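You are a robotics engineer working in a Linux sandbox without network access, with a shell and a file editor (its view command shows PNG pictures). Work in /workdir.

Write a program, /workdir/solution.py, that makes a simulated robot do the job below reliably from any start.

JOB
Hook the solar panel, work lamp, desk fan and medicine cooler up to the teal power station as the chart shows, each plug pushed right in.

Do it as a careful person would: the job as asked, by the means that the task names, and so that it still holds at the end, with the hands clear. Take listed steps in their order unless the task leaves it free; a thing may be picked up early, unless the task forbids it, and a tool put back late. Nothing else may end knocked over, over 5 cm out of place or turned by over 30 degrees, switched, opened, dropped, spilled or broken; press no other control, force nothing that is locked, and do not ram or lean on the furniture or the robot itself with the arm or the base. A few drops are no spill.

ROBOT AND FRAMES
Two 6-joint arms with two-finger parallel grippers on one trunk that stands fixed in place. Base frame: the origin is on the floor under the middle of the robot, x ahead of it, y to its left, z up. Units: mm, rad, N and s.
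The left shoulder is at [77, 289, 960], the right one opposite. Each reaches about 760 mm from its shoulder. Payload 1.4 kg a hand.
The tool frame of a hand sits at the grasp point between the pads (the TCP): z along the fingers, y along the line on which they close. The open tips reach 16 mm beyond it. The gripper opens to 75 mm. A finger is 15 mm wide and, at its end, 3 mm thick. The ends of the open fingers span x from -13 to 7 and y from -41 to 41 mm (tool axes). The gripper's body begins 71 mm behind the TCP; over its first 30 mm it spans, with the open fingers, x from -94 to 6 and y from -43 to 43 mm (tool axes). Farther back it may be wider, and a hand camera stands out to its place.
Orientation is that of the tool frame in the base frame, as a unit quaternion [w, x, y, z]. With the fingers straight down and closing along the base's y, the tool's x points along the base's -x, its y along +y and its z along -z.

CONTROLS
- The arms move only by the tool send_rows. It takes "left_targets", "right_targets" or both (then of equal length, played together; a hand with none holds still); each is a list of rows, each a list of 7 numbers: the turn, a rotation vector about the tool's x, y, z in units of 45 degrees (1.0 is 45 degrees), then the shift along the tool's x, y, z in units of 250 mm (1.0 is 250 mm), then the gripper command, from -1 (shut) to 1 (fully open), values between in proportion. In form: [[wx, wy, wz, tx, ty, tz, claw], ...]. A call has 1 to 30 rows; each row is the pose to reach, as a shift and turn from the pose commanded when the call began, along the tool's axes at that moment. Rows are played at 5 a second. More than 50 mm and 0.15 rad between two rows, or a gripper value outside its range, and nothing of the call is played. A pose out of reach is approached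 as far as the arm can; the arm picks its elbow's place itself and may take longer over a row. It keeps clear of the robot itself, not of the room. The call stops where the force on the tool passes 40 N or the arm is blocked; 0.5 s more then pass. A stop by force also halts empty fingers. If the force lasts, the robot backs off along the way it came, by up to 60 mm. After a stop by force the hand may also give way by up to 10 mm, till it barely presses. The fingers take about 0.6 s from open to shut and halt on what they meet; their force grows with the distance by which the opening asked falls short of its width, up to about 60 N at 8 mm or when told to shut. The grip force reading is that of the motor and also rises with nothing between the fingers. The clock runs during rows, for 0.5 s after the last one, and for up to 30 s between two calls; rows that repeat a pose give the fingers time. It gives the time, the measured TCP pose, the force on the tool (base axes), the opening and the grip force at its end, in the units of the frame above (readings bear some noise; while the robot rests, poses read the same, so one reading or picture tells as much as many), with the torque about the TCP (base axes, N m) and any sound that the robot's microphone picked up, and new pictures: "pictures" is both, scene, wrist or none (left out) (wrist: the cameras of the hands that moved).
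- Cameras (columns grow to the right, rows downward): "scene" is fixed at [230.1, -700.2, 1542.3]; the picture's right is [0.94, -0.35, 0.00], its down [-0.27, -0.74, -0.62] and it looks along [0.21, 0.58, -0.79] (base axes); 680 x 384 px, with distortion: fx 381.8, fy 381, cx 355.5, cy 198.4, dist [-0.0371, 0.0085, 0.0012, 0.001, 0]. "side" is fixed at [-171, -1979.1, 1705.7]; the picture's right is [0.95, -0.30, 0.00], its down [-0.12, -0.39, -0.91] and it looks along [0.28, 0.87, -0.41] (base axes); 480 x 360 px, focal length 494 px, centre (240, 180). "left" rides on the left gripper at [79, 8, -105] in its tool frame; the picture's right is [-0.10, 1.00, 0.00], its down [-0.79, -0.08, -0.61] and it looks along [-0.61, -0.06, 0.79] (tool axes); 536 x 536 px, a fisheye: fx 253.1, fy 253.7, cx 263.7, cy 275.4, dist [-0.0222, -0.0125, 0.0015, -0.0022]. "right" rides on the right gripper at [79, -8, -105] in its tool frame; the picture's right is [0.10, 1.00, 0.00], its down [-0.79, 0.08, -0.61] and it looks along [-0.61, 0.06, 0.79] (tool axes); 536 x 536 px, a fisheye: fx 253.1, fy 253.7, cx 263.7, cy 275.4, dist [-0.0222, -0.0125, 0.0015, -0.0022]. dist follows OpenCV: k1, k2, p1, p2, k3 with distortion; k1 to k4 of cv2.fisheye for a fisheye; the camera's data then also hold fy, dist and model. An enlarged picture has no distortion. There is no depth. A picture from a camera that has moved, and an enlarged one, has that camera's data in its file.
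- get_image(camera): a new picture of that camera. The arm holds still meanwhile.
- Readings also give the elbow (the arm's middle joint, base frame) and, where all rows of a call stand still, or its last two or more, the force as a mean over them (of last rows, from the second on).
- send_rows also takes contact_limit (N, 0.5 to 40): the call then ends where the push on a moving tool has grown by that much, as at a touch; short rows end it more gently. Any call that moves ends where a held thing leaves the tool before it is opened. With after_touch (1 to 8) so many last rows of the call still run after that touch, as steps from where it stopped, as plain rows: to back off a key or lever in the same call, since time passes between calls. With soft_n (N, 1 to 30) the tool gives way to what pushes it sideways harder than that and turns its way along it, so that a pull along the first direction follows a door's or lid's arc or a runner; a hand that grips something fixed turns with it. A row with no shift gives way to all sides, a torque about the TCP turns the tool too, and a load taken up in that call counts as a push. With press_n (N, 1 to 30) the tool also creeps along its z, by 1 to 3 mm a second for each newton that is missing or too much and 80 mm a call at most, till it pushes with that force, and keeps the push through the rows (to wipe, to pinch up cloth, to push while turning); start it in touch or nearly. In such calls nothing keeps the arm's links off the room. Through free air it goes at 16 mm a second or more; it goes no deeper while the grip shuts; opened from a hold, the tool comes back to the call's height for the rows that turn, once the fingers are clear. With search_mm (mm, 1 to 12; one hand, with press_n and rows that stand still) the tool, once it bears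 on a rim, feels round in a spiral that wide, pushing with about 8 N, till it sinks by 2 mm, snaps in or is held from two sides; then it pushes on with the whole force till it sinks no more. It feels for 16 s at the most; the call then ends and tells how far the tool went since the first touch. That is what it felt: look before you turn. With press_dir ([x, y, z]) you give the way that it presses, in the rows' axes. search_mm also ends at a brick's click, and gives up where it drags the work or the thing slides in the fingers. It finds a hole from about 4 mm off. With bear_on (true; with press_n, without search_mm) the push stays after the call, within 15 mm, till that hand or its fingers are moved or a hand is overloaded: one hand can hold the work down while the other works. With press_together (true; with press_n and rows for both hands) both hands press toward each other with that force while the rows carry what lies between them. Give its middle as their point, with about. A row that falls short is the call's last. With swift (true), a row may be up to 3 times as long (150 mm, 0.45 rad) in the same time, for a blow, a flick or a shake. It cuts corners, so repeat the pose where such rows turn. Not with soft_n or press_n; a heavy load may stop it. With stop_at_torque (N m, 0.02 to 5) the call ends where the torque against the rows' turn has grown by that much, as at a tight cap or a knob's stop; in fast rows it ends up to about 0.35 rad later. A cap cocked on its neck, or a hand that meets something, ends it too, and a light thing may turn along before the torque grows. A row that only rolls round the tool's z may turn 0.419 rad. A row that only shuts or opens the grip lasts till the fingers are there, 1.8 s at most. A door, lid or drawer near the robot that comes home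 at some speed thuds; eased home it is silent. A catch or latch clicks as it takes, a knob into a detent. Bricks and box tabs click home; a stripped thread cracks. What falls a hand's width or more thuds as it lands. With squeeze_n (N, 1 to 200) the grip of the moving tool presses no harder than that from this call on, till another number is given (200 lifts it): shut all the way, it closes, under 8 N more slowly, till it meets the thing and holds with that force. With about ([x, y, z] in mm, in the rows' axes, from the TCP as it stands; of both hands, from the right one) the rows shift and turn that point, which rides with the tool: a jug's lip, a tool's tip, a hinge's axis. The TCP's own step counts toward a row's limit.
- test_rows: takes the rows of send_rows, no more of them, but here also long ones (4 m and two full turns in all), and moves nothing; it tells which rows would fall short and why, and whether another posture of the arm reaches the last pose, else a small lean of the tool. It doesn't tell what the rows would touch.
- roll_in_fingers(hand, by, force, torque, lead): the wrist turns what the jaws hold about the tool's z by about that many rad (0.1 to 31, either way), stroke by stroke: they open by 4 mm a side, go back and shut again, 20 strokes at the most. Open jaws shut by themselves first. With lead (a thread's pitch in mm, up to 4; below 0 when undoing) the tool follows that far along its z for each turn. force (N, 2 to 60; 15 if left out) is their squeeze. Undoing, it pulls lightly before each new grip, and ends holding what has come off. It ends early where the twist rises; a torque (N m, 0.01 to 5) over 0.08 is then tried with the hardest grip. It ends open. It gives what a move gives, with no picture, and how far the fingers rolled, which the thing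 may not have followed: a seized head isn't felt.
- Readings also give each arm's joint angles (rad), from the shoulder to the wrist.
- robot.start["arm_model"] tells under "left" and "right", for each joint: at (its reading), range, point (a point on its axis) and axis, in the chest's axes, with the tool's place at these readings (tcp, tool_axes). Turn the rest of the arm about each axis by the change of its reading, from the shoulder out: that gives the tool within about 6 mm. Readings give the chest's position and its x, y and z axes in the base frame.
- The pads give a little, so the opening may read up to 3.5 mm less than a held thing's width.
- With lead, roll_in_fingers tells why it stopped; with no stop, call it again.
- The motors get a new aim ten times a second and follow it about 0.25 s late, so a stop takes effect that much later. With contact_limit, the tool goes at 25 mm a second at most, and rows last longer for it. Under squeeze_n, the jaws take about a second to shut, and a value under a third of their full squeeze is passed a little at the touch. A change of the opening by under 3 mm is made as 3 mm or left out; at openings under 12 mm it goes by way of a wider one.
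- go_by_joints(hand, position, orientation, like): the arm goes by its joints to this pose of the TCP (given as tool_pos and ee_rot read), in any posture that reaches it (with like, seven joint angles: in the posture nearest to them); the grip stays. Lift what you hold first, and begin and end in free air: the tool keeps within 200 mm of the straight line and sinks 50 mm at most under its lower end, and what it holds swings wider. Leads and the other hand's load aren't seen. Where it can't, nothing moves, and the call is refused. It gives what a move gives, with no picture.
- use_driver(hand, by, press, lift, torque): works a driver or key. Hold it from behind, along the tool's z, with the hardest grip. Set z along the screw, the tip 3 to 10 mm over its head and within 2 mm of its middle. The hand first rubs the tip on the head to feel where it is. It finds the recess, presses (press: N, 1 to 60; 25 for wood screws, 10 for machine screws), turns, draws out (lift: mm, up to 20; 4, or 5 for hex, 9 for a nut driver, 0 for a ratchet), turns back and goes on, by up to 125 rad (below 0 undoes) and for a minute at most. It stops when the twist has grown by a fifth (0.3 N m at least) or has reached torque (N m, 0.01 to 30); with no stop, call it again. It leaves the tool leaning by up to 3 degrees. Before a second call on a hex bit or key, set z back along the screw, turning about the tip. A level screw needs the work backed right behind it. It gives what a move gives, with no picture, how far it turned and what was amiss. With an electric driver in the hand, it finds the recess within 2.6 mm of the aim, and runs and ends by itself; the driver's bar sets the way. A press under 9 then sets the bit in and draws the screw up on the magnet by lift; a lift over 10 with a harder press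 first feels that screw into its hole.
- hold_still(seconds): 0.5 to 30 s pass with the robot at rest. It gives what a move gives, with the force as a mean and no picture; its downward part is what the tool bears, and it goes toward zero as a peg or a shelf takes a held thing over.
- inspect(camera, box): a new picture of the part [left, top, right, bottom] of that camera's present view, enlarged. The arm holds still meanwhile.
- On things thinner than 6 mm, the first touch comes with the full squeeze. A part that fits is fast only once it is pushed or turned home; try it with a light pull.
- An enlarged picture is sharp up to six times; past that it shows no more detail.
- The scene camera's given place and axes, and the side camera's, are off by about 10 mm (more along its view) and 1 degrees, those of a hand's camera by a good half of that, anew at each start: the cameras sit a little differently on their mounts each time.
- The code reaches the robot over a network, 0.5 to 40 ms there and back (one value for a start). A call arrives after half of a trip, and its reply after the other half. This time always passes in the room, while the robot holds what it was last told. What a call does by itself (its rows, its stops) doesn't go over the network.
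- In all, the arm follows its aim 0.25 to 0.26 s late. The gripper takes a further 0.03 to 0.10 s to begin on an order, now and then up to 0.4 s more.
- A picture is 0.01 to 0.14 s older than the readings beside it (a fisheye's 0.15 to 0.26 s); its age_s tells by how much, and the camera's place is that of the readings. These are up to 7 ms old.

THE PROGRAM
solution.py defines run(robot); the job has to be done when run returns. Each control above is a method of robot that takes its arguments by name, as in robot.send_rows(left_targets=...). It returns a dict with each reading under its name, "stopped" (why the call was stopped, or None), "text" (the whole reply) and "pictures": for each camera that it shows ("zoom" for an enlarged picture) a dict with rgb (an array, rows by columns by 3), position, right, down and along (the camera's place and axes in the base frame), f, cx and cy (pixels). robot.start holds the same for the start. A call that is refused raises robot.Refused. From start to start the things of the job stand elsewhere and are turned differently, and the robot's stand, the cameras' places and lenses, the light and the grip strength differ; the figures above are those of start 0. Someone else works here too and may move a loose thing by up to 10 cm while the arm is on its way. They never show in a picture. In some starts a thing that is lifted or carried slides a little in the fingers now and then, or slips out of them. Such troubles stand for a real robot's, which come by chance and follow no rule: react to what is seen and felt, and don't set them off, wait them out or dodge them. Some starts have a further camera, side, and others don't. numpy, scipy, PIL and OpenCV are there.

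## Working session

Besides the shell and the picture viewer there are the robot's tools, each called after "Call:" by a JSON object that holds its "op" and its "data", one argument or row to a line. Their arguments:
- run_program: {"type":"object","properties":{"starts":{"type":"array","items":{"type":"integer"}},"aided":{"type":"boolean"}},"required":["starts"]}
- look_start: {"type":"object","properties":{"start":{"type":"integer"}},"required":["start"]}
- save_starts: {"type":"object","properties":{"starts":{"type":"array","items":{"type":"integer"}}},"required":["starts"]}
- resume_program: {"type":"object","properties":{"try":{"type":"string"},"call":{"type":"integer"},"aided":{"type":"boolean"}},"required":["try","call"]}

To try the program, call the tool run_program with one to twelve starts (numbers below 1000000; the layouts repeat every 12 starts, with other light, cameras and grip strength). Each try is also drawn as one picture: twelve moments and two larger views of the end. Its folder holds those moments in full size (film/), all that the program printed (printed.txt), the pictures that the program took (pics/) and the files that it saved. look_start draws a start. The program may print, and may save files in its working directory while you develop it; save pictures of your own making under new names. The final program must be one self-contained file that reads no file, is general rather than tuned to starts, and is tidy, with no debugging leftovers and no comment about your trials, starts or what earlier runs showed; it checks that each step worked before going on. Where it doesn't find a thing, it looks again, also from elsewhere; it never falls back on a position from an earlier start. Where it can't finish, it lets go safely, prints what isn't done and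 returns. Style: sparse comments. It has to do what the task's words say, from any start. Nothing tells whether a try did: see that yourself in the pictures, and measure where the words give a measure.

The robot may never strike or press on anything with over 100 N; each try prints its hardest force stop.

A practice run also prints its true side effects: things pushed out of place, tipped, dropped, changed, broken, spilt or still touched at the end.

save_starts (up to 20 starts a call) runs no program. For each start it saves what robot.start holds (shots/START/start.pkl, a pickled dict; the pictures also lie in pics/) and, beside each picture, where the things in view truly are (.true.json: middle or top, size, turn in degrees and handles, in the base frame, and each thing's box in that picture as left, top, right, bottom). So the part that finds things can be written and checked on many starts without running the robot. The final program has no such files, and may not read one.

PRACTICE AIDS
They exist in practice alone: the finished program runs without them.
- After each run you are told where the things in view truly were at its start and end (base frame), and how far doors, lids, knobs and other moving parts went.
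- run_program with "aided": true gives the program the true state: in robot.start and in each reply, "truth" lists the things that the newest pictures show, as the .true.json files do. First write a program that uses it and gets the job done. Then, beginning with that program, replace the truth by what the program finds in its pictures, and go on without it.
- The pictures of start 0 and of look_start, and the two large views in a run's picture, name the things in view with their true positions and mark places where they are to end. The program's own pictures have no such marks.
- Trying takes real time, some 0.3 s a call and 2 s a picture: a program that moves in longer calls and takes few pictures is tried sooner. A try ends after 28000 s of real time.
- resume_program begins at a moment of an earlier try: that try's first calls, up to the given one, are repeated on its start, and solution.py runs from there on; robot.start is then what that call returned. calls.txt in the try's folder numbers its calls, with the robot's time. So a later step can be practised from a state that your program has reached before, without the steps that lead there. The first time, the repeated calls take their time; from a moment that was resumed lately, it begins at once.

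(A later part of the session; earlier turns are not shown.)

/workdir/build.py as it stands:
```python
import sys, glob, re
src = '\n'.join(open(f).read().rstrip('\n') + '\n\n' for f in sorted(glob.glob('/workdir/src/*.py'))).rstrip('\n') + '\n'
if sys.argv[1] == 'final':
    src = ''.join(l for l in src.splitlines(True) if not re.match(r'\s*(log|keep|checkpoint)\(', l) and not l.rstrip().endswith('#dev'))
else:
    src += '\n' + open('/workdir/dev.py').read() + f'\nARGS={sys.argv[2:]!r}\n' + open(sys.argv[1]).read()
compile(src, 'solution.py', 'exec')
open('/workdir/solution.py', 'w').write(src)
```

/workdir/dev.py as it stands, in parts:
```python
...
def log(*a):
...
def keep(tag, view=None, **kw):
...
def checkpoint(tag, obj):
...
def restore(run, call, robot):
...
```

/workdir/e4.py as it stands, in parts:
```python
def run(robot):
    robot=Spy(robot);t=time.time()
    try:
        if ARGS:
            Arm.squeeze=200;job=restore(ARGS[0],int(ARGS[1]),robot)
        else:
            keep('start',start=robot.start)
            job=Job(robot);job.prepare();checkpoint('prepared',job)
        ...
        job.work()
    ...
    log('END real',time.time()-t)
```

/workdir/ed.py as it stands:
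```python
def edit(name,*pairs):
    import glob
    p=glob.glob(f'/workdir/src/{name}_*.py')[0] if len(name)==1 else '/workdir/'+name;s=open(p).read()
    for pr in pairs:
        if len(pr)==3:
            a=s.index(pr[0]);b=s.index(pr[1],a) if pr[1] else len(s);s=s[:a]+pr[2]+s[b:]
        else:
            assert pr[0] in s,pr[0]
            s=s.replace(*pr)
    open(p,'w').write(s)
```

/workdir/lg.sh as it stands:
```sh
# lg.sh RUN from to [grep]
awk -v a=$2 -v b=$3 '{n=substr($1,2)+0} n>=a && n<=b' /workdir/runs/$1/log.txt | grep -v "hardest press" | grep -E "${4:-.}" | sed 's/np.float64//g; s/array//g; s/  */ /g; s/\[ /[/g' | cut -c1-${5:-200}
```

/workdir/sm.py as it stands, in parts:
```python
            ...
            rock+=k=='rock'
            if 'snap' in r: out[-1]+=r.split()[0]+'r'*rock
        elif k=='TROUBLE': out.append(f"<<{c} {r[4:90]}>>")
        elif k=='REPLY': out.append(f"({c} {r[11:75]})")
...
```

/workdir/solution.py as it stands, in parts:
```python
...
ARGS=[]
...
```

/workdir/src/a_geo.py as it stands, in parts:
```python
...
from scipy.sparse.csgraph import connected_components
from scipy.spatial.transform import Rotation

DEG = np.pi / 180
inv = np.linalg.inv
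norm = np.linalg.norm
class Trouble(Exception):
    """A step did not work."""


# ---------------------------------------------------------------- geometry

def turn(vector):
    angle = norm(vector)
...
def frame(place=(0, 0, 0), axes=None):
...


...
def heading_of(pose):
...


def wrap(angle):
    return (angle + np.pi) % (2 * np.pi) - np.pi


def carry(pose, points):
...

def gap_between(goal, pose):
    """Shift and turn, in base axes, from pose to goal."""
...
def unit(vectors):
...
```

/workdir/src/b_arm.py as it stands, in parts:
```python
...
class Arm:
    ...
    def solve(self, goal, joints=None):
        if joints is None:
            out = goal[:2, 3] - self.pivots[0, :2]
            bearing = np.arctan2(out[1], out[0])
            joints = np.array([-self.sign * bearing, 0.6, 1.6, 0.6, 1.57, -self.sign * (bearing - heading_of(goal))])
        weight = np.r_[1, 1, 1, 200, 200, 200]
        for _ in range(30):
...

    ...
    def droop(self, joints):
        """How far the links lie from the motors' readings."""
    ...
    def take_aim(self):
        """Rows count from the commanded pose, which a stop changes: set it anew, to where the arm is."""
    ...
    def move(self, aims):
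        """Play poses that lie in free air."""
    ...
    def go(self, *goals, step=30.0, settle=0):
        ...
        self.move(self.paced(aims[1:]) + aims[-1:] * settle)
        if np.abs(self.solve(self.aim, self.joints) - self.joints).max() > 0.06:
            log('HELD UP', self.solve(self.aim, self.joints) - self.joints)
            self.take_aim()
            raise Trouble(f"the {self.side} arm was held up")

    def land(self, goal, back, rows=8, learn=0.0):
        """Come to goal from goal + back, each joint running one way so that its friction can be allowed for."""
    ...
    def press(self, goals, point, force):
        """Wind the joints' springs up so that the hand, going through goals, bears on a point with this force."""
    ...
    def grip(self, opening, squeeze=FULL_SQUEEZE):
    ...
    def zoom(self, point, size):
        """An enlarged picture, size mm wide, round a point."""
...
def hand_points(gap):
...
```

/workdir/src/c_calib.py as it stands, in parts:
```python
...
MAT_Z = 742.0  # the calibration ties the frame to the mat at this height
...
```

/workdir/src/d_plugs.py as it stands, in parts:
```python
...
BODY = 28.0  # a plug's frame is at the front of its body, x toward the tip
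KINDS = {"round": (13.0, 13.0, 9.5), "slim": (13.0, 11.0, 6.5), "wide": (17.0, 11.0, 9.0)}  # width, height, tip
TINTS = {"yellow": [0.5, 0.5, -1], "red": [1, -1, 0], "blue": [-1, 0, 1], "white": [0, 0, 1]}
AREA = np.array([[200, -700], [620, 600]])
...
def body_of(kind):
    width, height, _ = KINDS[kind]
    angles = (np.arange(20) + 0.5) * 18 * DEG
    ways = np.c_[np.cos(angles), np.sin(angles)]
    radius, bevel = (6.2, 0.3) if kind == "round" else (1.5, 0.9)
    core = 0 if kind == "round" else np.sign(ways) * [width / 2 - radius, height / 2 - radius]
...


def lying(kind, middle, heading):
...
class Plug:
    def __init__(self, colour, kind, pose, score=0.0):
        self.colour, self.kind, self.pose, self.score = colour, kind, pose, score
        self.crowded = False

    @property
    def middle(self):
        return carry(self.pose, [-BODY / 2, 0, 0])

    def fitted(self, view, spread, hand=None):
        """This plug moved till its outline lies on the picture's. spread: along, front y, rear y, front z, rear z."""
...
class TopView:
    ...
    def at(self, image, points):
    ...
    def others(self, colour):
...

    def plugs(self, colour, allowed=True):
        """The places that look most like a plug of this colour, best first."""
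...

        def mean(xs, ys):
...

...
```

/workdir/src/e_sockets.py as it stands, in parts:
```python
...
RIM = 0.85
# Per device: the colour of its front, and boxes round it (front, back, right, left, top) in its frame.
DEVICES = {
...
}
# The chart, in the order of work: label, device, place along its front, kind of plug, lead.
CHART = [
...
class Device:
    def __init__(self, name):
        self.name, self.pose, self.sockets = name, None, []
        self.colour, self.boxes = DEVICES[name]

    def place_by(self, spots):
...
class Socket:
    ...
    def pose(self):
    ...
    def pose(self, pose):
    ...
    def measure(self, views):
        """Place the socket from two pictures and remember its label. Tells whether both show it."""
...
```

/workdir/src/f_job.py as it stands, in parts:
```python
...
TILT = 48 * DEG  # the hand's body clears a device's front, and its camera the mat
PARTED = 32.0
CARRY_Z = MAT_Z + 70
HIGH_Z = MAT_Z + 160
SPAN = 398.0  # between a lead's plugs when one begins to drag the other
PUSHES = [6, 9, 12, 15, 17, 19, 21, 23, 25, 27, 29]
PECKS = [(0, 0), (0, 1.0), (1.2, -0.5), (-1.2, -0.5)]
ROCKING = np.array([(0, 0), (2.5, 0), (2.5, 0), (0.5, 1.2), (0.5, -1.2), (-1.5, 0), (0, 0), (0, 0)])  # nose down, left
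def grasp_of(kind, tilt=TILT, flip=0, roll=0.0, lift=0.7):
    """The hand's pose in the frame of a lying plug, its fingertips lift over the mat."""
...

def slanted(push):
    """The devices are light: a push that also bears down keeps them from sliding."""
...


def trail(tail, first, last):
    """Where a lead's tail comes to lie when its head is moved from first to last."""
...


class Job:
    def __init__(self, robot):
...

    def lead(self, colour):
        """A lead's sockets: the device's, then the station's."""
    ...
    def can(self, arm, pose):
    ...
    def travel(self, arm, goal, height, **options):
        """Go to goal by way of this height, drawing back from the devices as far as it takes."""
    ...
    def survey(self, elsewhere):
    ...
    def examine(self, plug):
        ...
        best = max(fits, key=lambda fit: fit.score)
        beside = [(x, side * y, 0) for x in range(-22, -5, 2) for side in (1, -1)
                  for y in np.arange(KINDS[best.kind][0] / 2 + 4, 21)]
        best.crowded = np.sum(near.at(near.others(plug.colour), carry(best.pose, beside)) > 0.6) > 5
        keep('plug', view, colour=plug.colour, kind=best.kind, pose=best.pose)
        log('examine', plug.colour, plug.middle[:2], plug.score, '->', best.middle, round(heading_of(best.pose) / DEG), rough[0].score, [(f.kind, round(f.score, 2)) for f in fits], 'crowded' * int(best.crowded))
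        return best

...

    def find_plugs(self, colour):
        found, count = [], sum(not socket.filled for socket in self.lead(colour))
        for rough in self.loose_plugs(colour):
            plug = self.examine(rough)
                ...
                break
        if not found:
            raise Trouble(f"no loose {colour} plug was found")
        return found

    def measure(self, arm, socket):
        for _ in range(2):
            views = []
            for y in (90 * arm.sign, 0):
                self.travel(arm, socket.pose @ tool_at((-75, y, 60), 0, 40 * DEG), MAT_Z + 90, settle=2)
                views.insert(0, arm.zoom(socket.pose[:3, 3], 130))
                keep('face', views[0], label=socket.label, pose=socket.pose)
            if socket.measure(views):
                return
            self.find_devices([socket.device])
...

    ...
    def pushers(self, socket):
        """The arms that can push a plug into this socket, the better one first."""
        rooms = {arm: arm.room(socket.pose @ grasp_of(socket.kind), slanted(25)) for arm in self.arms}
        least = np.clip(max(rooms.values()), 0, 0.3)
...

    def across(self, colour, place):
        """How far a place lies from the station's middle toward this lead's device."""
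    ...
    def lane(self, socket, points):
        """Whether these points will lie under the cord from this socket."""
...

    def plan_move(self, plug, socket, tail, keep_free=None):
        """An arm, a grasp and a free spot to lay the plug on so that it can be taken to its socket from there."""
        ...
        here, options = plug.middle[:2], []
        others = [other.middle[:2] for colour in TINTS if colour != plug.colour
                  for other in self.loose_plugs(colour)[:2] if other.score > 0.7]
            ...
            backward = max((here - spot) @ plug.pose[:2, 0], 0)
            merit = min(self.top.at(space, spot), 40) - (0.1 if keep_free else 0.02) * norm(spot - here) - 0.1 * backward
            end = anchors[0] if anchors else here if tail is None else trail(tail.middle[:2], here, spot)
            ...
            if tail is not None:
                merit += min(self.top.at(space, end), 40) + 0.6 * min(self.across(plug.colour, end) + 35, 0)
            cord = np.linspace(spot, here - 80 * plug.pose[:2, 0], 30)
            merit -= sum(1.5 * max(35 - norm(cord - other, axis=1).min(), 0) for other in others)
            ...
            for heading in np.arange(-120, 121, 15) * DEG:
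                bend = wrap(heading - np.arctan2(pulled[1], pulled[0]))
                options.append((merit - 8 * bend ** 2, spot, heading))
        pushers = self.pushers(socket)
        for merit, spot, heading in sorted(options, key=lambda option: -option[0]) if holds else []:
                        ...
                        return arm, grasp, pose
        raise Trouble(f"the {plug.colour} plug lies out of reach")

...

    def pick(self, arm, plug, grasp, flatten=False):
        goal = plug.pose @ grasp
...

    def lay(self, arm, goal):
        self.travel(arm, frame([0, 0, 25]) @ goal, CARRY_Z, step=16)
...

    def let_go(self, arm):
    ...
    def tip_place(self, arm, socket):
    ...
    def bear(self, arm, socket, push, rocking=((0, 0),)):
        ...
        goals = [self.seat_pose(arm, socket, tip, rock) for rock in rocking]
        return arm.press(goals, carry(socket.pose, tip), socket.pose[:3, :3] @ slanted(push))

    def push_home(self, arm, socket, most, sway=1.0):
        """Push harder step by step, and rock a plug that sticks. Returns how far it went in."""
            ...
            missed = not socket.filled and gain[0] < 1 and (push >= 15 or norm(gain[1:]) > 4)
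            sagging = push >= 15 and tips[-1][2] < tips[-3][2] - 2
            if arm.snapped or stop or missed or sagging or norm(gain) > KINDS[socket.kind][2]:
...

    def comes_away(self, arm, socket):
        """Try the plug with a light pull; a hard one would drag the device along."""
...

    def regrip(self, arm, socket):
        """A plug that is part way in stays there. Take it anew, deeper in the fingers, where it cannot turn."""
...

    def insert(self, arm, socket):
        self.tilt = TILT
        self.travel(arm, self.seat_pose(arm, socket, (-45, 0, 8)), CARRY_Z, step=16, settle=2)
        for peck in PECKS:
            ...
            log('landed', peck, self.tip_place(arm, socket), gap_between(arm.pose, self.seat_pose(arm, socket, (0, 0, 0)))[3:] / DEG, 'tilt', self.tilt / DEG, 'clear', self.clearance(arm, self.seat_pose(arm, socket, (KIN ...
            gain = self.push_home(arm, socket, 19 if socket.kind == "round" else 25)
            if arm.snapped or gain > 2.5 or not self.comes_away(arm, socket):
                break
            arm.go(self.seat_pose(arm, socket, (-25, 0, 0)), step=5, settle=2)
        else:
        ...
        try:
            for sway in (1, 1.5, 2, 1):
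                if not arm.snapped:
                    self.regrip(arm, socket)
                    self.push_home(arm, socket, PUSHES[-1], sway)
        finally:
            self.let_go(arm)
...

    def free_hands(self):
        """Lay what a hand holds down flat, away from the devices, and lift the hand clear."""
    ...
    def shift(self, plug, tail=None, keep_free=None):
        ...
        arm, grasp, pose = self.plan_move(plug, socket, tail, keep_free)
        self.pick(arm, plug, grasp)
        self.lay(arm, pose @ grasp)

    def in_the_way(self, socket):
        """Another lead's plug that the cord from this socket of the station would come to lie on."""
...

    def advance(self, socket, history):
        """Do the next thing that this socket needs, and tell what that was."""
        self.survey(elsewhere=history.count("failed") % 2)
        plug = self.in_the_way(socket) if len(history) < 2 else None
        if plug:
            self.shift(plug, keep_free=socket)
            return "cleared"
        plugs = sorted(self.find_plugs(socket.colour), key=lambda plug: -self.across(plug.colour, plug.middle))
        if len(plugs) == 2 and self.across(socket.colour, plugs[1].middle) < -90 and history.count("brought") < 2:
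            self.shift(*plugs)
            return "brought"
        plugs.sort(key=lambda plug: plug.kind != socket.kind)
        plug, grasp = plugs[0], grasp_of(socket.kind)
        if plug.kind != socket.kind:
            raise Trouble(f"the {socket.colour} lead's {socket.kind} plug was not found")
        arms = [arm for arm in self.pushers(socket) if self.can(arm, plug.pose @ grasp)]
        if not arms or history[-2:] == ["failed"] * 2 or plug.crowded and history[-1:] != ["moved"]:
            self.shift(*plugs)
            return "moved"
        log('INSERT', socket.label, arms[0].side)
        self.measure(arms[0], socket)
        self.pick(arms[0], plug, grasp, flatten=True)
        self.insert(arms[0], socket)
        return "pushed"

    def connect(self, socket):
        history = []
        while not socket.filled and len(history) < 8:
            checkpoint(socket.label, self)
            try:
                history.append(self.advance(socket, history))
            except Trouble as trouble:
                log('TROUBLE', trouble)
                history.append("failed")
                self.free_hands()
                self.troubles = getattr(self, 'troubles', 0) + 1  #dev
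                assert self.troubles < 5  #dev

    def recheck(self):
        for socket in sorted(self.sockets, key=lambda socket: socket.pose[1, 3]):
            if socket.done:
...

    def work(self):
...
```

View /workdir/v/a.png

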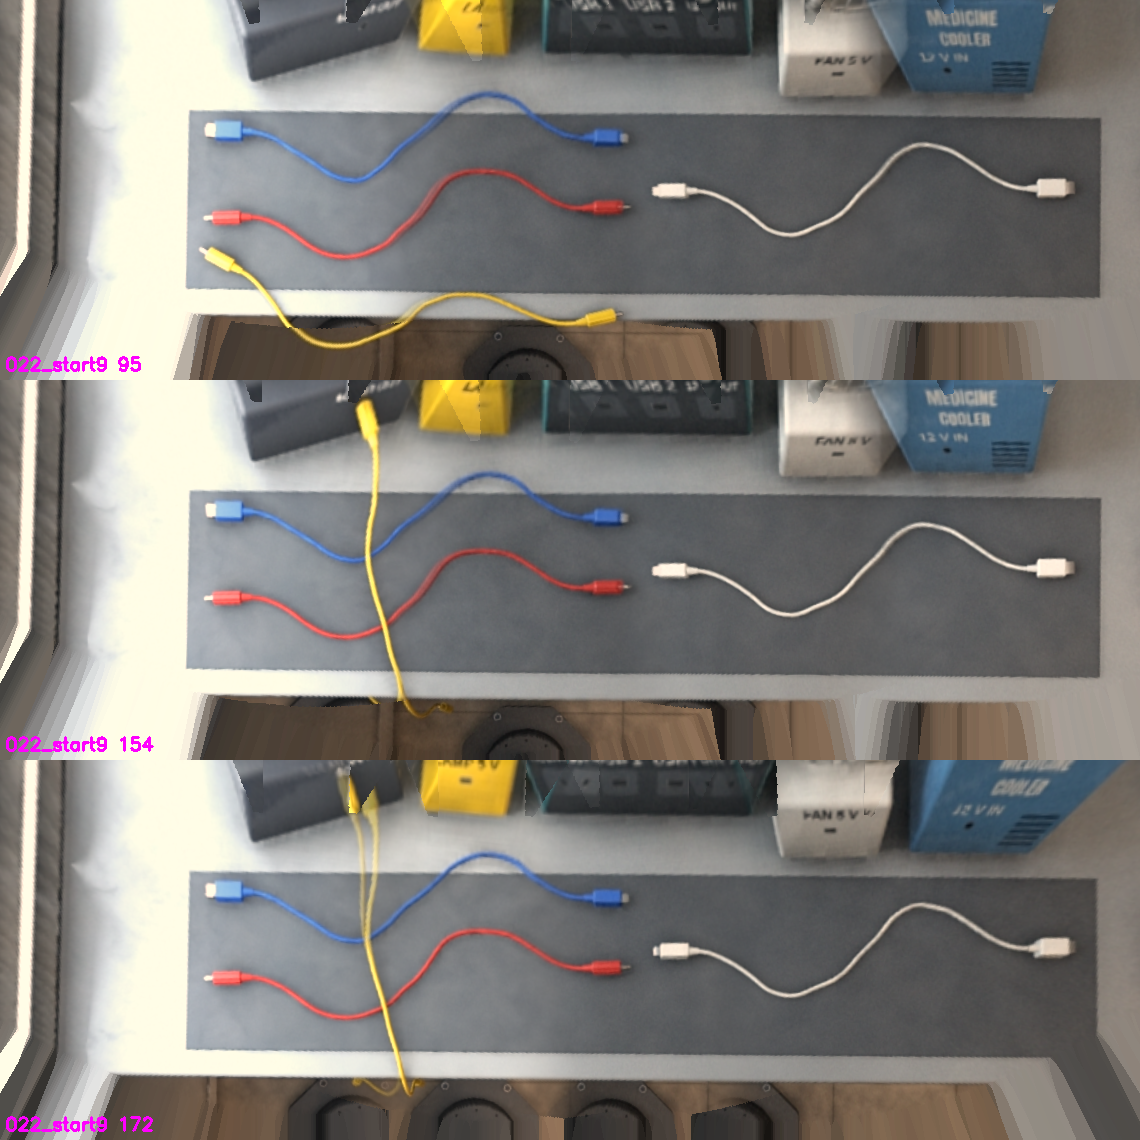

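```bash
cd /workdir && cp -r src old/src022 && python3 - <<'E'
from ed import edit
edit('a',('''    """A step did not work."""
''','''    """A step did not work."""


class Snag(Trouble):
    """A plug could not be taken where it lies."""
'''),
('''def wrap(angle):''','''def bearing(way):
    return np.arctan2(way[1], way[0])


def ways_of(headings):
    return np.c_[np.cos(headings), np.sin(headings)]


def wrap(angle):'''))
edit('b',('''            out = goal[:2, 3] - self.pivots[0, :2]
            bearing = np.arctan2(out[1], out[0])
            joints = np.array([-self.sign * bearing, 0.6, 1.6, 0.6, 1.57, -self.sign * (bearing - heading_of(goal))])
''','''            out = bearing(goal[:3, 3] - self.pivots[0])
            joints = np.array([-self.sign * out, 0.6, 1.6, 0.6, 1.57, -self.sign * (out - heading_of(goal))])
'''),
('''        if np.abs(self.solve(self.aim, self.joints) - self.joints).max() > 0.06:
            log('HELD UP', self.solve(self.aim, self.joints) - self.joints)
            self.take_aim()
            raise Trouble(f"the {self.side} arm was held up")
''','''        for _ in range(2):
            if np.abs(self.solve(self.aim, self.joints) - self.joints).max() < 0.06:
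                return
            log('HELD UP', self.solve(self.aim, self.joints) - self.joints)
            self.move([self.aim] * 3)
        self.take_aim()
        raise Trouble(f"the {self.side} arm was held up")
'''))
edit('d',('''KINDS = {"round": (13.0, 13.0, 9.5), "slim": (13.0, 11.0, 6.5), "wide": (17.0, 11.0, 9.0)}  # width, height, tip
''','''# Per kind: width, height and length of the tip.
KINDS = {"round": (13.0, 13.0, 9.5), "slim": (13.0, 11.0, 6.5), "wide": (17.0, 11.0, 9.0), "cord": (4.5, 4.5, 0)}
'''),
('''    angles = (np.arange(20) + 0.5) * 18 * DEG
    ways = np.c_[np.cos(angles), np.sin(angles)]
''','''    ways = ways_of((np.arange(20) + 0.5) * 18 * DEG)
'''),
('''        self.crowded = False

    @property
    def middle(self):
        return carry(self.pose, [-BODY / 2, 0, 0])
''','''        self.neighbours = np.zeros((1, 3))  # points on other leads nearby

    @property
    def middle(self):
        return carry(self.pose, [-BODY / 2, 0, 0])

    def hindered(self, points, margin=0.8):
        """How many of these points, in the plug's frame, lie over another lead."""
        return np.sum(KDTree(self.neighbours[:, :2]).query(carry(self.pose, points)[:, :2])[0] < margin)

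    @property
    def crowded(self):
        beside = np.arange(KINDS[self.kind][0] / 2 + 4, 21)
        return self.hindered([(x, y, 0) for x in range(-22, -5, 2) for y in np.r_[beside, -beside]]) > 5

    @property
    def covered(self):
        return self.hindered([(x, y, 0) for x in range(-28, 1, 2) for y in range(-4, 5)]) > 5
'''),
('''    def plugs(self, colour, allowed=True):''','''    def cord_from(self, colour, place, heading):
        """Points 5 mm apart along a cord, from this place on."""
        points, bends = [place[:2]], np.arange(-70, 71, 5) * DEG
        for _ in range(40):
            ways = ways_of(heading + bends)
            ahead = points[-1] + ways[:, None] * np.arange(3, 19, 3)[:, None]
            scores = self.at(self.maps[colour], ahead).mean(1) - 0.15 * bends ** 2
            if scores.max() < 0.2:
                break
            heading += bends[scores.argmax()]
            points.append(points[-1] + 5 * ways[scores.argmax()])
        return points

    def plugs(self, colour, allowed=True):'''))
edit('a',('from scipy.spatial.transform','from scipy.spatial import KDTree\nfrom scipy.spatial.transform'))
edit('e',('# Per device: the colour','# The chart','''# Per device: the colour of its front, the push that it safely stands by its own weight,
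# and boxes round it (front, back, right, left, top) in its frame.
DEVICES = {
    "power station": ("dark", 12, [(0, 130, -105, 105, 87), (45, 85, -70, 70, 121)]),
    "solar panel": ("dark", 8, [(0, 170, -48, 112, 28), (12, 170, -48, 112, 70), (35, 170, -48, 112, 140),
                                (80, 170, -48, 112, 250)]),
    "work lamp": ("yellow", 7, [(0, 110, -43, 43, 28), (25, 90, -43, 43, 110)]),
    "desk fan": ("white", 7, [(0, 110, -50, 50, 28), (25, 90, -55, 55, 137)]),
    "medicine cooler": ("blue", 12, [(0, 170, -84, 41, 90)]),
}
'''),
('self.colour, self.boxes = DEVICES[name]\n','''self.colour, self.stands, self.boxes = DEVICES[name]

    def slanted(self, push):
        """The devices are light: a push that also bears down keeps them from sliding."""
        return np.array([push, 0, -max(min(push, 2), push - self.stands)])
'''))
edit('f',
('PECKS = [(0, 0), (0, 1.0), (1.2, -0.5), (-1.2, -0.5)]','PECKS = [(0, 0.3), (0, 1.2), (1.0, -0.6), (-1.0, -0.6)]'),
('def slanted(push):','class Job','''def trail(tail, first, last, span=SPAN):
    """Where a lead's tail comes to lie when it is drawn along from first to last."""
    for head in np.linspace(first, last, 15):
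        tail = head + unit(tail - head) * min(norm(tail - head), span)
    return tail


'''),
('''        beside = [(x, side * y, 0)''',"        keep('plug'",'''        best.neighbours = np.vstack([best.neighbours, near.grid[near.others(plug.colour) > 0.6]])
'''),
("'crowded' * int(best.crowded))","'crowded' * int(best.crowded), 'covered' * int(best.covered))"),
('''        if not found:
            raise Trouble(f"no loose {colour} plug was found")
        return found
''','''        return sorted(found, key=lambda plug: -self.across(colour, plug.middle)), count - len(found)
'''),
('''    def find_plugs(self, colour):
''','''    def find_plugs(self, colour):
        """A lead's loose plugs, the one toward its device first, and how many are missing."""
'''),
('grasp_of(socket.kind), slanted(25))','grasp_of(socket.kind), socket.device.slanted(25))'),
('@ slanted(push))','@ socket.device.slanted(push))'),
('    def plan_move(','        others = [other.middle','''    def space(self, colour, keep_free=None):
        """A map of how good a place is for a plug: far from other leads, the devices and the table's edge."""
        taken = self.top.others(colour) > 0.6
        if keep_free:
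            taken |= self.lane(keep_free, self.top.grid)
        distance = ndimage.distance_transform_edt(~taken & self.open_ground)
        return np.float32(np.minimum(distance, 40) - 0.3 * np.maximum(self.area[0, 0] + 40 - self.top.grid[..., 0], 0))

    def anchors(self, colour):
        return [carry(socket.pose, [-BODY / 2, 0, 0])[:2] for socket in self.lead(colour) if socket.filled]

    def holds(self, plug):
        """The arms and grasps that can take a lying plug, those whose fingers meet no other lead first."""
        def hindrance(grasp):
            points = carry(grasp, hand_points(opening_for(plug)))
            return plug.hindered(points[points[:, 2] < 25], 5) // 3

        lift = 3.0 if plug.crowded else 0.0 if plug.kind == "cord" else 1.0
        grasps = [grasp_of(plug.kind, tilt * DEG, flip, roll * DEG, lift)
                  for roll in (0, 12, -12) for tilt in (0, 20, 40) for flip in (0, 1)]
        grasps[:6] = sorted(grasps[:6], key=hindrance)
        return [(arm, grasp) for grasp in grasps for arm in self.arms if self.can(arm, plug.pose @ grasp)]

    def plan_move(self, plug, socket, tail, keep_free=None):
        """An arm, a grasp and a free spot to lay the plug on so that it can be taken to its socket from there."""
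        holds, space, anchors = self.holds(plug), self.space(plug.colour, keep_free), self.anchors(plug.colour)
        here, options = plug.middle[:2], []
'''),
('merit = min(self.top.at(space, spot), 40) -','merit = self.top.at(space, spot) -'),
('''                merit += min(self.top.at(space, end), 40) + 0.6 * min(self.across(plug.colour, end) + 35, 0)
''','''                short = min(self.across(plug.colour, end) + 35, self.across(plug.colour, spot) + 35, 0)
                merit += self.top.at(space, end) + 0.6 * short
'''),
('''                bend = wrap(heading - np.arctan2(pulled[1], pulled[0]))
                options.append((merit - 8 * bend ** 2, spot, heading))
''','''                options.append((merit - 8 * wrap(heading - bearing(pulled)) ** 2, spot, heading))
'''),
('raise Trouble(f"the {plug.colour} plug lies out of reach")','raise Snag(f"the {plug.colour} plug lies out of reach")'),
('def trail(','''def opening_for(plug):
    return KINDS[plug.kind][0] + 10 if plug.crowded else PARTED


def trail('''),
('    def pick(self','    def lay(','''    def straddle(self, arm, plug, goal):
        """Bring the open fingers down on both sides of a plug or cord."""
        arm.opening = opening_for(plug)
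        self.travel(arm, frame([0, 0, 45]) @ goal, MAT_Z + 100)
        for learn in (0.9, 0.6, 0.6):
            arm.land(frame([0, 0, 18]) @ goal, (0, 0, 20), 6, learn)
            if norm(arm.pose[:3, 3] - goal[:3, 3] - [0, 0, 18]) < 2.5:
                break
        arm.land(goal, (0, 0, 20), 6)
        log('down', plug.pose[:3, :3].T @ (arm.pose - goal)[:3, 3], gap_between(arm.pose, goal)[3:] / DEG)
        if arm.pose[2, 3] > goal[2, 3] + 5:
            raise Snag(f"something is in the way beside the {plug.colour} lead")

    def pick(self, arm, plug, grasp, flatten=False):
        """Grip a lying plug. Tells whether it lay flat, not on its side."""
        goal, (width, height, _) = plug.pose @ grasp, KINDS[plug.kind]
        self.straddle(arm, plug, frame([0, 0, 3 * flatten]) @ goal)
        if flatten:  # the cord may hold one end up: fingers that slide down its sides press the plug flat
            arm.grip(0, 4)
            arm.press([frame(np.r_[arm.pose[:2, 3], goal[2, 3]], goal[:3, :3])] * 2, plug.middle, (0, 0, -8))
            log('flat', carry(inv(plug.pose), arm.pose[:3, 3]) - grasp[:3, 3], gap_between(arm.pose, goal)[3:] / DEG, arm.force, arm.gap)
        arm.grip(0)
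        log('grip', arm.gap, gap_between(arm.pose, goal)[:3])
        flat = abs(arm.gap + PADS_GIVE - width) < (1.3 if width == height else 1.0)
        if not flat and abs(arm.gap + PADS_GIVE - height) > 1:
            raise Snag(f"the fingers did not close on the {plug.colour} plug alone")
        hand = arm.pose
        x, _, z = carry(inv(hand), plug.pose[:3, 3])
        ahead = unit(hand[:3, :3].T @ plug.pose[:3, 0] * [1, 0, 1])
        left = np.array([0, np.sign(grasp[1, 1]), 0])
        arm.held = frame([x, 0, z], np.c_[ahead, left, np.cross(ahead, left)])
        return flat

    def take_cord(self, colour, place, heading):
        """Grip a cord at its first free part from this place on. Returns the arm."""
        cord, space = self.top.cord_from(colour, place, heading), self.top.others(colour) < 0.6
        space = np.float32(ndimage.distance_transform_edt(space))
        for before, spot, after in zip(cord[1:], cord[3:], cord[5:]):
            piece = Plug(colour, "cord", lying("cord", spot, bearing(after - before)))
            for arm, grasp in self.holds(piece) if self.top.at(space, spot) > 28 else []:
                self.straddle(arm, piece, piece.pose @ grasp)
                arm.grip(0, 15)
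                log('cord', spot, arm.side, arm.gap)
                if not 1.5 < arm.gap < 7:
                    raise Trouble(f"the fingers did not close on the {colour} cord")
                return arm
        raise Trouble(f"the {colour} cord lies out of reach")

    def tip_over(self, arm):
        """Lean a plug that lay on its side so far that it comes to lie flat."""
        plug = arm.pose @ arm.held
        goals = [lying("round", [x, plug[1, 3]], heading_of(plug) + swing * DEG)
                 @ frame([0, 0, 12], turn([roll * DEG, 0, 0])) @ inv(arm.held)
                 for swing in (0, 30, -30, 60, -60) for x in np.linspace(plug[0, 3], self.area[0, 0], 4)
                 for roll in (52, -52)]
        goal = next((goal for goal in goals if self.can(arm, goal)), None)
        log('TIP OVER', goal)
        if goal is None:
            raise Snag("a plug lies on its side")
        self.lay(arm, goal)

'''),
('''            sagging = push >= 15 and tips''','''            sagging = push >= 15 and (socket.filled or gain[0] > 2) and tips'''),
('    def regrip(','    def insert(','''    def regrip(self, arm, socket, droop):
        """A plug that is part way in stays there, its rear drooping. Take it anew, deeper in the fingers."""
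        x, y, _ = self.tip_place(arm, socket)
        plug = socket.pose @ frame([x, y, 0], turn([0, -droop, 0])) @ frame([-KINDS[socket.kind][2], 0, 0])
        grasp = frame([-1.5, 0, 0]) @ grasp_of(socket.kind, lift=-6)
        arm.held = None
        arm.grip(KINDS[socket.kind][0] + 10)
        for _ in range(2):
            arm.land(plug @ grasp, (-10, 0, 10), 6, 0.6)
            log('reland', gap_between(arm.pose, plug @ grasp)[:3])
            if norm(gap_between(plug @ grasp, arm.pose)[:3]) < 1.5:
                break
        arm.held, self.tilt = inv(grasp), TILT - DEG
        arm.grip(0)
        view = arm.zoom(carry(socket.pose, [-20, 0, 4]), 110)  #dev
        seen = Plug(socket.colour, socket.kind, arm.pose @ arm.held).fitted(view, [0.8, 0.4, 0.4, 3, 5], arm.pose)  #dev
        keep('own', view, colour=seen.colour, kind=seen.kind, pose=seen.pose, hand=arm.pose, held=arm.held, S=socket.pose)
        log('regrip', np.array((x, y)), self.tip_place(arm, socket), arm.gap, 'droop', droop / DEG, 'seen', np.arcsin(seen.pose[2, 0]) / DEG, seen.score)

'''),
('''            gain = self.push_home(arm, socket, 19 if socket.kind == "round" else 25)
            if arm.snapped or gain > 2.5 or not self.comes_away(arm, socket):
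                break
''','''            gain, depth = self.push_home(arm, socket, most), self.tip_place(arm, socket)[0]
            if arm.snapped or gain > 2.5:
                break
            if not self.comes_away(arm, socket):
                socket.filled = True
                self.push_home(arm, socket, most)
                break
            socket.pose = socket.pose @ frame([np.clip(depth - 2.5, 0, 3), 0, 0])
'''),
('''    def insert(self, arm, socket):
        self.tilt = TILT
''','''    def insert(self, arm, socket):
        self.tilt, most = TILT, 19 if socket.kind == "round" else 25
'''),
('''            for sway in (1, 1.5, 2, 1):
                if not arm.snapped:
                    self.regrip(arm, socket)
                    self.push_home(arm, socket, PUSHES[-1], sway)
''','''            for droop, most, sway in ((5, 23, 1), (5, 29, 1.5), (8, 29, 2), (2, 29, 2), (5, 29, 2.5)):
                if not arm.snapped:
                    self.regrip(arm, socket, droop * DEG)
                    self.push_home(arm, socket, most, sway)
'''),
('''        self.pick(arm, plug, grasp)
        self.lay(arm, pose @ grasp)
''','''        if self.pick(arm, plug, grasp):
            self.lay(arm, pose @ grasp)
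        else:
            self.tip_over(arm)

    def tug(self, plug):
        """Draw a plug into the open by its cord."""
        arm = self.take_cord(plug.colour, carry(plug.pose, [-BODY - 12, 0, 0]), heading_of(plug.pose) + np.pi)
        hand, space, end, options = arm.pose, self.space(plug.colour), plug.middle[:2], []
        here = carry(hand, [0, 0, 13])[:2]
        for way in ways_of(bearing(here - end) + np.arange(-75, 76, 15) * DEG):
            for step in np.outer((50, 75, 100, 125), way):
                taut = any(norm(here + step - anchor) + norm(here - end) > SPAN for anchor in self.anchors(plug.colour))
                rest = trail(end, here, here + step, norm(here - end))
                if not taut and norm(rest - end) > 35 and self.can(arm, frame([*step, 0]) @ hand):
                    options.append((self.top.at(space, rest) - 0.1 * norm(step), *step))
        log('TUG', here, max(options, default=None))
        if options:
            _, x, y = max(options)
            arm.go(*(frame(step) @ hand for step in ((0, 0, 8), (x, y, 8), (x, y, 2))), step=8)
        self.let_go(arm)

    def haul(self, colour):
        """Lift an end that hangs over the table's edge back on to the mat. Tells whether there was one."""
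        (x0, _), (x1, _) = self.area
        brink = self.open_ground & (np.abs(self.top.grid[..., 0] - x0 + 20) < 1) & (self.top.maps[colour] > 0.8)
        if not brink.any():
            return False
        arm = self.take_cord(colour, self.top.grid[brink][0], 0)
        hand = arm.pose
        inward = (x0 + x1) / 2 + 20 - hand[0, 3]
        steps = (0, 0, 15), (inward / 2, 0, 140), (inward, 0, 220), (inward, 0, 140), (inward - 25, 110 * arm.sign, 10)
        log('HAUL', hand[:3, 3], [self.can(arm, frame(step) @ hand) for step in steps])
        arm.go(*(frame(step) @ hand for step in steps if self.can(arm, frame(step) @ hand)), step=10)
        self.let_go(arm)
        return True
'''),
('    def advance(','    def recheck(','''    def advance(self, socket, history):
        """Do the next thing that this socket needs, and tell what that was."""
        self.survey(elsewhere=(history.count("failed") + history.count("snagged")) % 2)
        plug = self.in_the_way(socket) if len(history) < 2 else None
        if plug and not plug.covered:
            self.shift(plug, keep_free=socket)
            return "cleared"
        plugs, missing = self.find_plugs(socket.colour)
        if missing and (history or not plugs) and history.count("hauled") < 2 and self.haul(socket.colour):
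            return "hauled"
        if missing and (len(history) < 2 or all(plug.kind != socket.kind for plug in plugs)):
            raise Trouble(f"a {socket.colour} plug was not found")
        far = len(plugs) == 2 and self.across(socket.colour, plugs[1].middle) < -90 and history.count("brought") < 2
        if not far:
            plugs.sort(key=lambda plug: plug.kind != socket.kind)
        on_brink = len(plugs) == 2 and plugs[1].middle[0] < self.area[0, 0] - 15 and history.count("brought") < 3
        if on_brink and not far:
            plugs.reverse()
        plug, grasp = plugs[0], grasp_of(socket.kind)
        if plug.covered and history[-1:] != ["failed"] or history[-2:] == ["snagged"] * 2:
            self.tug(plug)
            return "tugged"
        if far or on_brink:
            self.shift(*plugs)
            return "brought"
        if plug.kind != socket.kind:
            raise Snag(f"the {socket.colour} lead's {socket.kind} plug was not found")
        arms = [arm for arm in self.pushers(socket) if self.can(arm, plug.pose @ grasp)]
        awkward = history[-2:] == ["failed"] * 2 or history[-1:] == ["on its side"]
        if not arms or awkward or plug.crowded and history[-1:] != ["moved"]:
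            self.shift(*plugs)
            return "moved"
        log('INSERT', socket.label, arms[0].side)
        self.measure(arms[0], socket)
        if not self.pick(arms[0], plug, grasp, flatten=True):
            self.let_go(arms[0])
            return "on its side"
        self.insert(arms[0], socket)
        return "pushed"

    def connect(self, socket):
        history = []
        while not socket.filled and len(history) < 12:
            checkpoint(socket.label, self)
            try:
                history.append(self.advance(socket, history))
            except Trouble as trouble:
                log('TROUBLE', trouble)
                history.append("snagged" if isinstance(trouble, Snag) else "failed")
                self.free_hands()
                self.troubles = getattr(self, 'troubles', 0) + 1  #dev
                assert self.troubles < 7  #dev

'''),
('PARTED = 32.0\n','PARTED = 32.0\nPADS_GIVE = 1.05\n'),
)
edit('e4.py',("job=restore(ARGS[0],int(ARGS[1]),robot)\n","""job=None
            for run_,call in zip(ARGS[::2],ARGS[1::2]):
                j=restore(run_,int(call),robot)
                if abs(max(a.reply['time_s'] for a in j.arms)-robot.start['time_s'])<3: job=j;n=int(call)
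            job.troubles=0;_T[1]=n
            for d in job.devices.values(): d.stands=DEVICES[d.name][1]
"""))
edit('sm.py',("        elif k=='TROUBLE'","        elif k in('TUG','HAUL','TIP'): out.append(f'{cp}:{k}')\n        elif k=='regrip': out[-1]+='^';rock=0\n        elif k=='TROUBLE'"),("+'r'*rock","+(f'r{rock}' if rock>4 else '')"))
E
python3 build.py e4.py 022_start0 587 022_start4 573 022_start9 145; cat e7.py
```

```text
def run(robot):
    robot=Spy(robot);t=time.time()
    try:
        job=Job(robot);job.prepare();job.find_devices(list(job.devices.values()))
        for s in job.sockets[:int(ARGS[0])]: job.connect(s)
    except Exception: log(traceback.format_exc());print('CRASH')
    log('END real',time.time()-t)
```

Call:
{"op": "resume_program", "data": {
  "try": "022_start9",
  "call": 145
}}

```text
start 9: the program ran to its end; ended at 545 s after 157 calls; force stops 0; side effects: none; picture: runs/023_start9/film.png
truly, at the start (base frame, mm): yellow lead middle [347.0, -347.0, 744.0]; yellow round plug middle [345.0, -158.0, 748.0], turned 1.0 degrees; yellow round plug middle [350.0, -537.0, 748.0], turned -179.0 degrees; white lead middle [414.0, -344.0, 744.0]; white slim plug middle [411.0, -156.0, 747.0], turned 1.0 degrees; white wide plug middle [417.0, -533.0, 747.0], turned -179.0 degrees; blue lead middle [466.0, 102.0, 744.0]; blue wide plug middle [468.0, 291.0, 747.0], turned -1.0 degrees; blue slim plug middle [464.0, -86.0, 747.0], turned 179.0 degrees; red lead middle [387.0, 102.0, 744.0]; red round plug middle [380.0, 291.0, 748.0], turned 2.0 degrees; red round plug middle [393.0, -87.0, 748.0], turned -178.0 degrees; desk fan middle [564.0, -309.0, 827.0], turned -89.0 degrees; work lamp middle [607.0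, 52.0, 814.0], turned -95.0 degrees; teal power station middle [616.0, -126.0, 819.0], turned -90.0 degrees; medicine cooler middle [600.0, -453.0, 804.0], turned -90.0 degrees
truly, at the end (base frame, mm): yellow lead middle [343.0, 218.0, 734.0]; yellow round plug middle [518.0, 184.0, 780.0], turned -85.0 degrees; yellow round plug middle [266.0, 228.0, 580.0], turned 16.0 degrees; white lead middle [414.0, -344.0, 744.0]; white slim plug middle [411.0, -156.0, 747.0], turned 1.0 degrees; white wide plug middle [417.0, -533.0, 747.0], turned -179.0 degrees; blue lead middle [466.0, 102.0, 744.0]; blue wide plug middle [468.0, 291.0, 747.0], turned -1.0 degrees; blue slim plug middle [464.0, -86.0, 747.0], turned 179.0 degrees; red lead middle [387.0, 102.0, 744.0]; red round plug middle [380.0, 291.0, 748.0], turned 2.0 degrees; red round plug middle [394.0, -87.0, 748.0], turned -178.0 degrees; solar panel middle [614.0, 226.0, 883.0], turned -82.0 degrees; work lamp middle [607.0, 52.0, 814.0], turned -95.0 degrees; desk fan middle [564.0, -309.0, 827.0], turned -89.0 degrees; medicine cooler middle [600.0, -453.0, 804.0], turned -90.0 degrees
CRASH
```

Call:
{"op": "resume_program", "data": {
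  "try": "022_start4",
  "call": 573
}}

```text
start 4: the program ran to its end; ended at 1973 s after 416 calls; force stops 0; side effects: none; picture: runs/024_start4/film.png
truly, at the start (base frame, mm): yellow lead middle [391.0, -158.0, 748.0]; yellow round plug middle [410.0, 29.0, 748.0], turned -5.0 degrees; yellow round plug middle [381.0, -349.0, 748.0], turned 179.0 degrees; white lead middle [380.0, -249.0, 744.0]; white slim plug middle [395.0, -65.0, 747.0], turned -6.0 degrees; white wide plug middle [374.0, -438.0, 747.0], turned 177.0 degrees; blue lead middle [347.0, 93.0, 744.0]; blue wide plug middle [340.0, 284.0, 747.0], turned 1.0 degrees; blue slim plug middle [347.0, -94.0, 747.0], turned 179.0 degrees; red lead middle [383.0, 170.0, 746.0]; red round plug middle [405.0, 354.0, 748.0], turned -8.0 degrees; red round plug middle [349.0, -8.0, 748.0], turned 165.0 degrees; desk fan middle [560.0, -202.0, 827.0], turned -98.0 degrees; work lamp middle [533.0, 157.0, 814.0], turned -88.0 degrees; teal power station middle [542.0, -14.0, 819.0], turned -88.0 degrees; medicine cooler middle [584.0, -356.0, 804.0], turned -93.0 degrees
truly, at the end (base frame, mm): yellow lead middle [405.0, 202.0, 760.0]; yellow round plug middle [523.0, 273.0, 779.0], turned -80.0 degrees; yellow round plug middle [459.0, 59.0, 779.0], turned -89.0 degrees; white lead middle [357.0, 72.0, 757.0]; white slim plug middle [463.0, 154.0, 780.0], turned -87.0 degrees; white wide plug middle [461.0, 7.0, 780.0], turned -84.0 degrees; blue lead middle [378.0, -82.0, 761.0]; blue wide plug middle [463.0, -41.0, 779.0], turned -88.0 degrees; blue slim plug middle [490.0, -192.0, 780.0], turned -98.0 degrees; red lead middle [389.0, -195.0, 761.0]; red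 round plug middle [464.0, -91.0, 780.0], turned -88.0 degrees; red round plug middle [486.0, -331.0, 780.0], turned -93.0 degrees; gauze box middle [360.0, -585.0, 759.0], turned 3.0 degrees; medicine cooler middle [584.0, -356.0, 804.0], turned -93.0 degrees; solar panel middle [618.0, 320.0, 883.0], turned -80.0 degrees; address label middle [540.0, -620.0, 815.0], turned -90.0 degrees
left: []
```

Call:
{"op": "resume_program", "data": {
  "try": "022_start0",
  "call": 587
}}

```text
start 0: the program ran to its end; ended at 1547 s after 204 calls; force stops 0; side effects: none; picture: runs/025_start0/film.png
truly, at the start (base frame, mm): yellow lead middle [366.0, -251.0, 744.0]; yellow round plug middle [376.0, -63.0, 748.0], turned -3.0 degrees; yellow round plug middle [356.0, -440.0, 748.0], turned 177.0 degrees; white lead middle [448.0, -234.0, 744.0]; white slim plug middle [435.0, -47.0, 747.0], turned 4.0 degrees; white wide plug middle [460.0, -423.0, 747.0], turned -176.0 degrees; blue lead middle [433.0, 201.0, 744.0]; blue wide plug middle [418.0, 389.0, 747.0], turned 5.0 degrees; blue slim plug middle [448.0, 14.0, 747.0], turned -176.0 degrees; red lead middle [332.0, 199.0, 744.0]; red round plug middle [331.0, 388.0, 748.0], turned 0.0 degrees; red round plug middle [332.0, 10.0, 748.0], turned -180.0 degrees; work lamp middle [596.0, 151.0, 814.0], turned -98.0 degrees; teal power station middle [611.0, -28.0, 819.0], turned -91.0 degrees; solar panel middle [631.0, 302.0, 883.0], turned -90.0 degrees; desk fan middle [586.0, -214.0, 827.0], turned -89.0 degrees
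truly, at the end (base frame, mm): yellow lead middle [440.0, 187.0, 759.0]; yellow round plug middle [530.0, 272.0, 780.0], turned -90.0 degrees; yellow round plug middle [533.0, 49.0, 779.0], turned -92.0 degrees; white lead middle [438.0, 125.0, 760.0]; white slim plug middle [525.0, 162.0, 779.0], turned -100.0 degrees; white wide plug middle [532.0, 0.0, 780.0], turned -92.0 degrees; blue lead middle [392.0, -179.0, 747.0]; blue wide plug middle [427.0, 3.0, 747.0], turned -4.0 degrees; blue slim plug middle [390.0, -292.0, 748.0], turned -113.0 degrees; red lead middle [443.0, -187.0, 758.0]; red round plug middle [530.0, -101.0, 780.0], turned -91.0 degrees; red round plug middle [500.0, -334.0, 779.0], turned -89.0 degrees; desk fan middle [586.0, -214.0, 827.0], turned -89.0 degrees; teal power station middle [611.0, -28.0, 819.0], turned -91.0 degrees; medicine cooler middle [600.0, -353.0, 804.0], turned -90.0 degrees; work lamp middle [596.0, 151.0, 814.0], turned -98.0 degrees
CRASH
```

```bash
cd /workdir; python3 sm.py 023 024 025; bash lg.sh 023_start9 145 250 "examine|cord|HAUL|TROU|down|REPLY|HELD" 150
```

```text
023_start9 145:HAUL 169:HAUL 191:mv-y <<207 yellow plug lies out of reach>> 207:mv-y <<224 yellow plug lies out of reach>> <<238 yellow cord lies out of reach>> <<255 llow plug was not found>> <<271 llow plug was not found>> <<288 llow plug was not found>> <<302 llow plug was not found>> CRASH  END 545s 4min
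024_start4 <<584 white cord lies out of reach>> 584:mv-w <<602 thing is in the way beside the white lead>> <<616 white cord lies out of reach>> 616:mv-w 641:TUG 661:USB1/L.15 705:mv-b 728:TUG 752:TUG 774:TUG 796:TUG 820:FAN5V/R..15 887:TUG 907:TUG 928:USB2/R.15 END 1973s 14min
025_start0 587:FAN5V/R <<629 blue lead's slim plug was not found>> 629:mv-b 629:TIP 654:mv-b <<674 fingers did not close on the blue plug alone>> 676:mv-b <<694 fingers did not close on the blue plug alone>> 696:TUG <<739 ue plug was not found>> <<757 ue plug was not found>> <<773 blue lead's slim plug was not found>> <<791 ue plug was not found>> CRASH  END 1547s 5min
[157 296s] examine yellow [274. 112.] 0.42 -> [263.4 120.41 748.54] -179 0.33 [('round', (0.48))] 
[159 298s] examine yellow [270. 80.] 0.33 -> [270.63 76.35 748.49] -78 0.33 [('round', (0.28))] crowded 
[161 300s] examine yellow [402. 148.] 0.3 -> [405.96 148.78 748.57] -144 0.3 [('round', (0.34))] 
[164 306s] down [1. 0.64 -0.2 ] [-0.29 -0.09 0.23]
[165 310s] cord [389.22 144.37] left 3.0
[165 310s] HAUL [389.17 145.06 755.99] [True, True, np.False_, True, True]
[181 343s] examine yellow [280. 180.] 0.45 -> [272.12 178.2 748.51] 170 0.41 [('round', (0.5))] crowded covered
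[183 346s] examine yellow [412. 190.] 0.37 -> [407.35 188.3 748.51] 1 0.31 [('round', (0.5))] 
[186 352s] down [0.82 0.63 -0.8 ] [-0.37 0.27 -0.03]
[187 355s] cord [376. 183.96] left 2.3
[187 355s] HAUL [375.24 184.54 755.77] [True, True, np.False_, True, True]
[203 388s] examine yellow [286. 224.] 0.4 -> [272.4 226.56 748.53] 166 0.39 [('round', (0.56))] covered
[205 390s] examine yellow [394. 232.] 0.38 -> [393.71 226.41 748.54] -3 0.31 [('round', (0.47))] 
[207 393s] examine yellow [500. 178.] 0.37 -> [534.84 183.68 748.54] -176 0.42 [('round', (0.83))] 
[207 393s] TROUBLE the yellow plug lies out of reach
[220 414s] examine yellow [276. 224.] 0.44 -> [265.54 227.73 748.54] 170 0.39 [('round', (0.54))] 
[222 417s] examine yellow [406. 230.] 0.38 -> [393.41 226.79 748.5 ] -5 0.32 [('round', (0.47))] 
[224 419s] examine yellow [502. 178.] 0.32 -> [534.62 183.9 748.55] -177 0.5 [('round', (0.83))] 
[224 419s] TROUBLE the yellow plug lies out of reach
[236 442s] examine yellow [394. 232.] 0.42 -> [398.22 225.57 748.51] 168 0.33 [('round', (0.45))] 
[238 444s] examine yellow [514. 176.] 0.39 -> [534.71 183.9 748.56] -177 0.8 [('round', (0.83))] 
[238 444s] TROUBLE the yellow cord lies out of reach
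```

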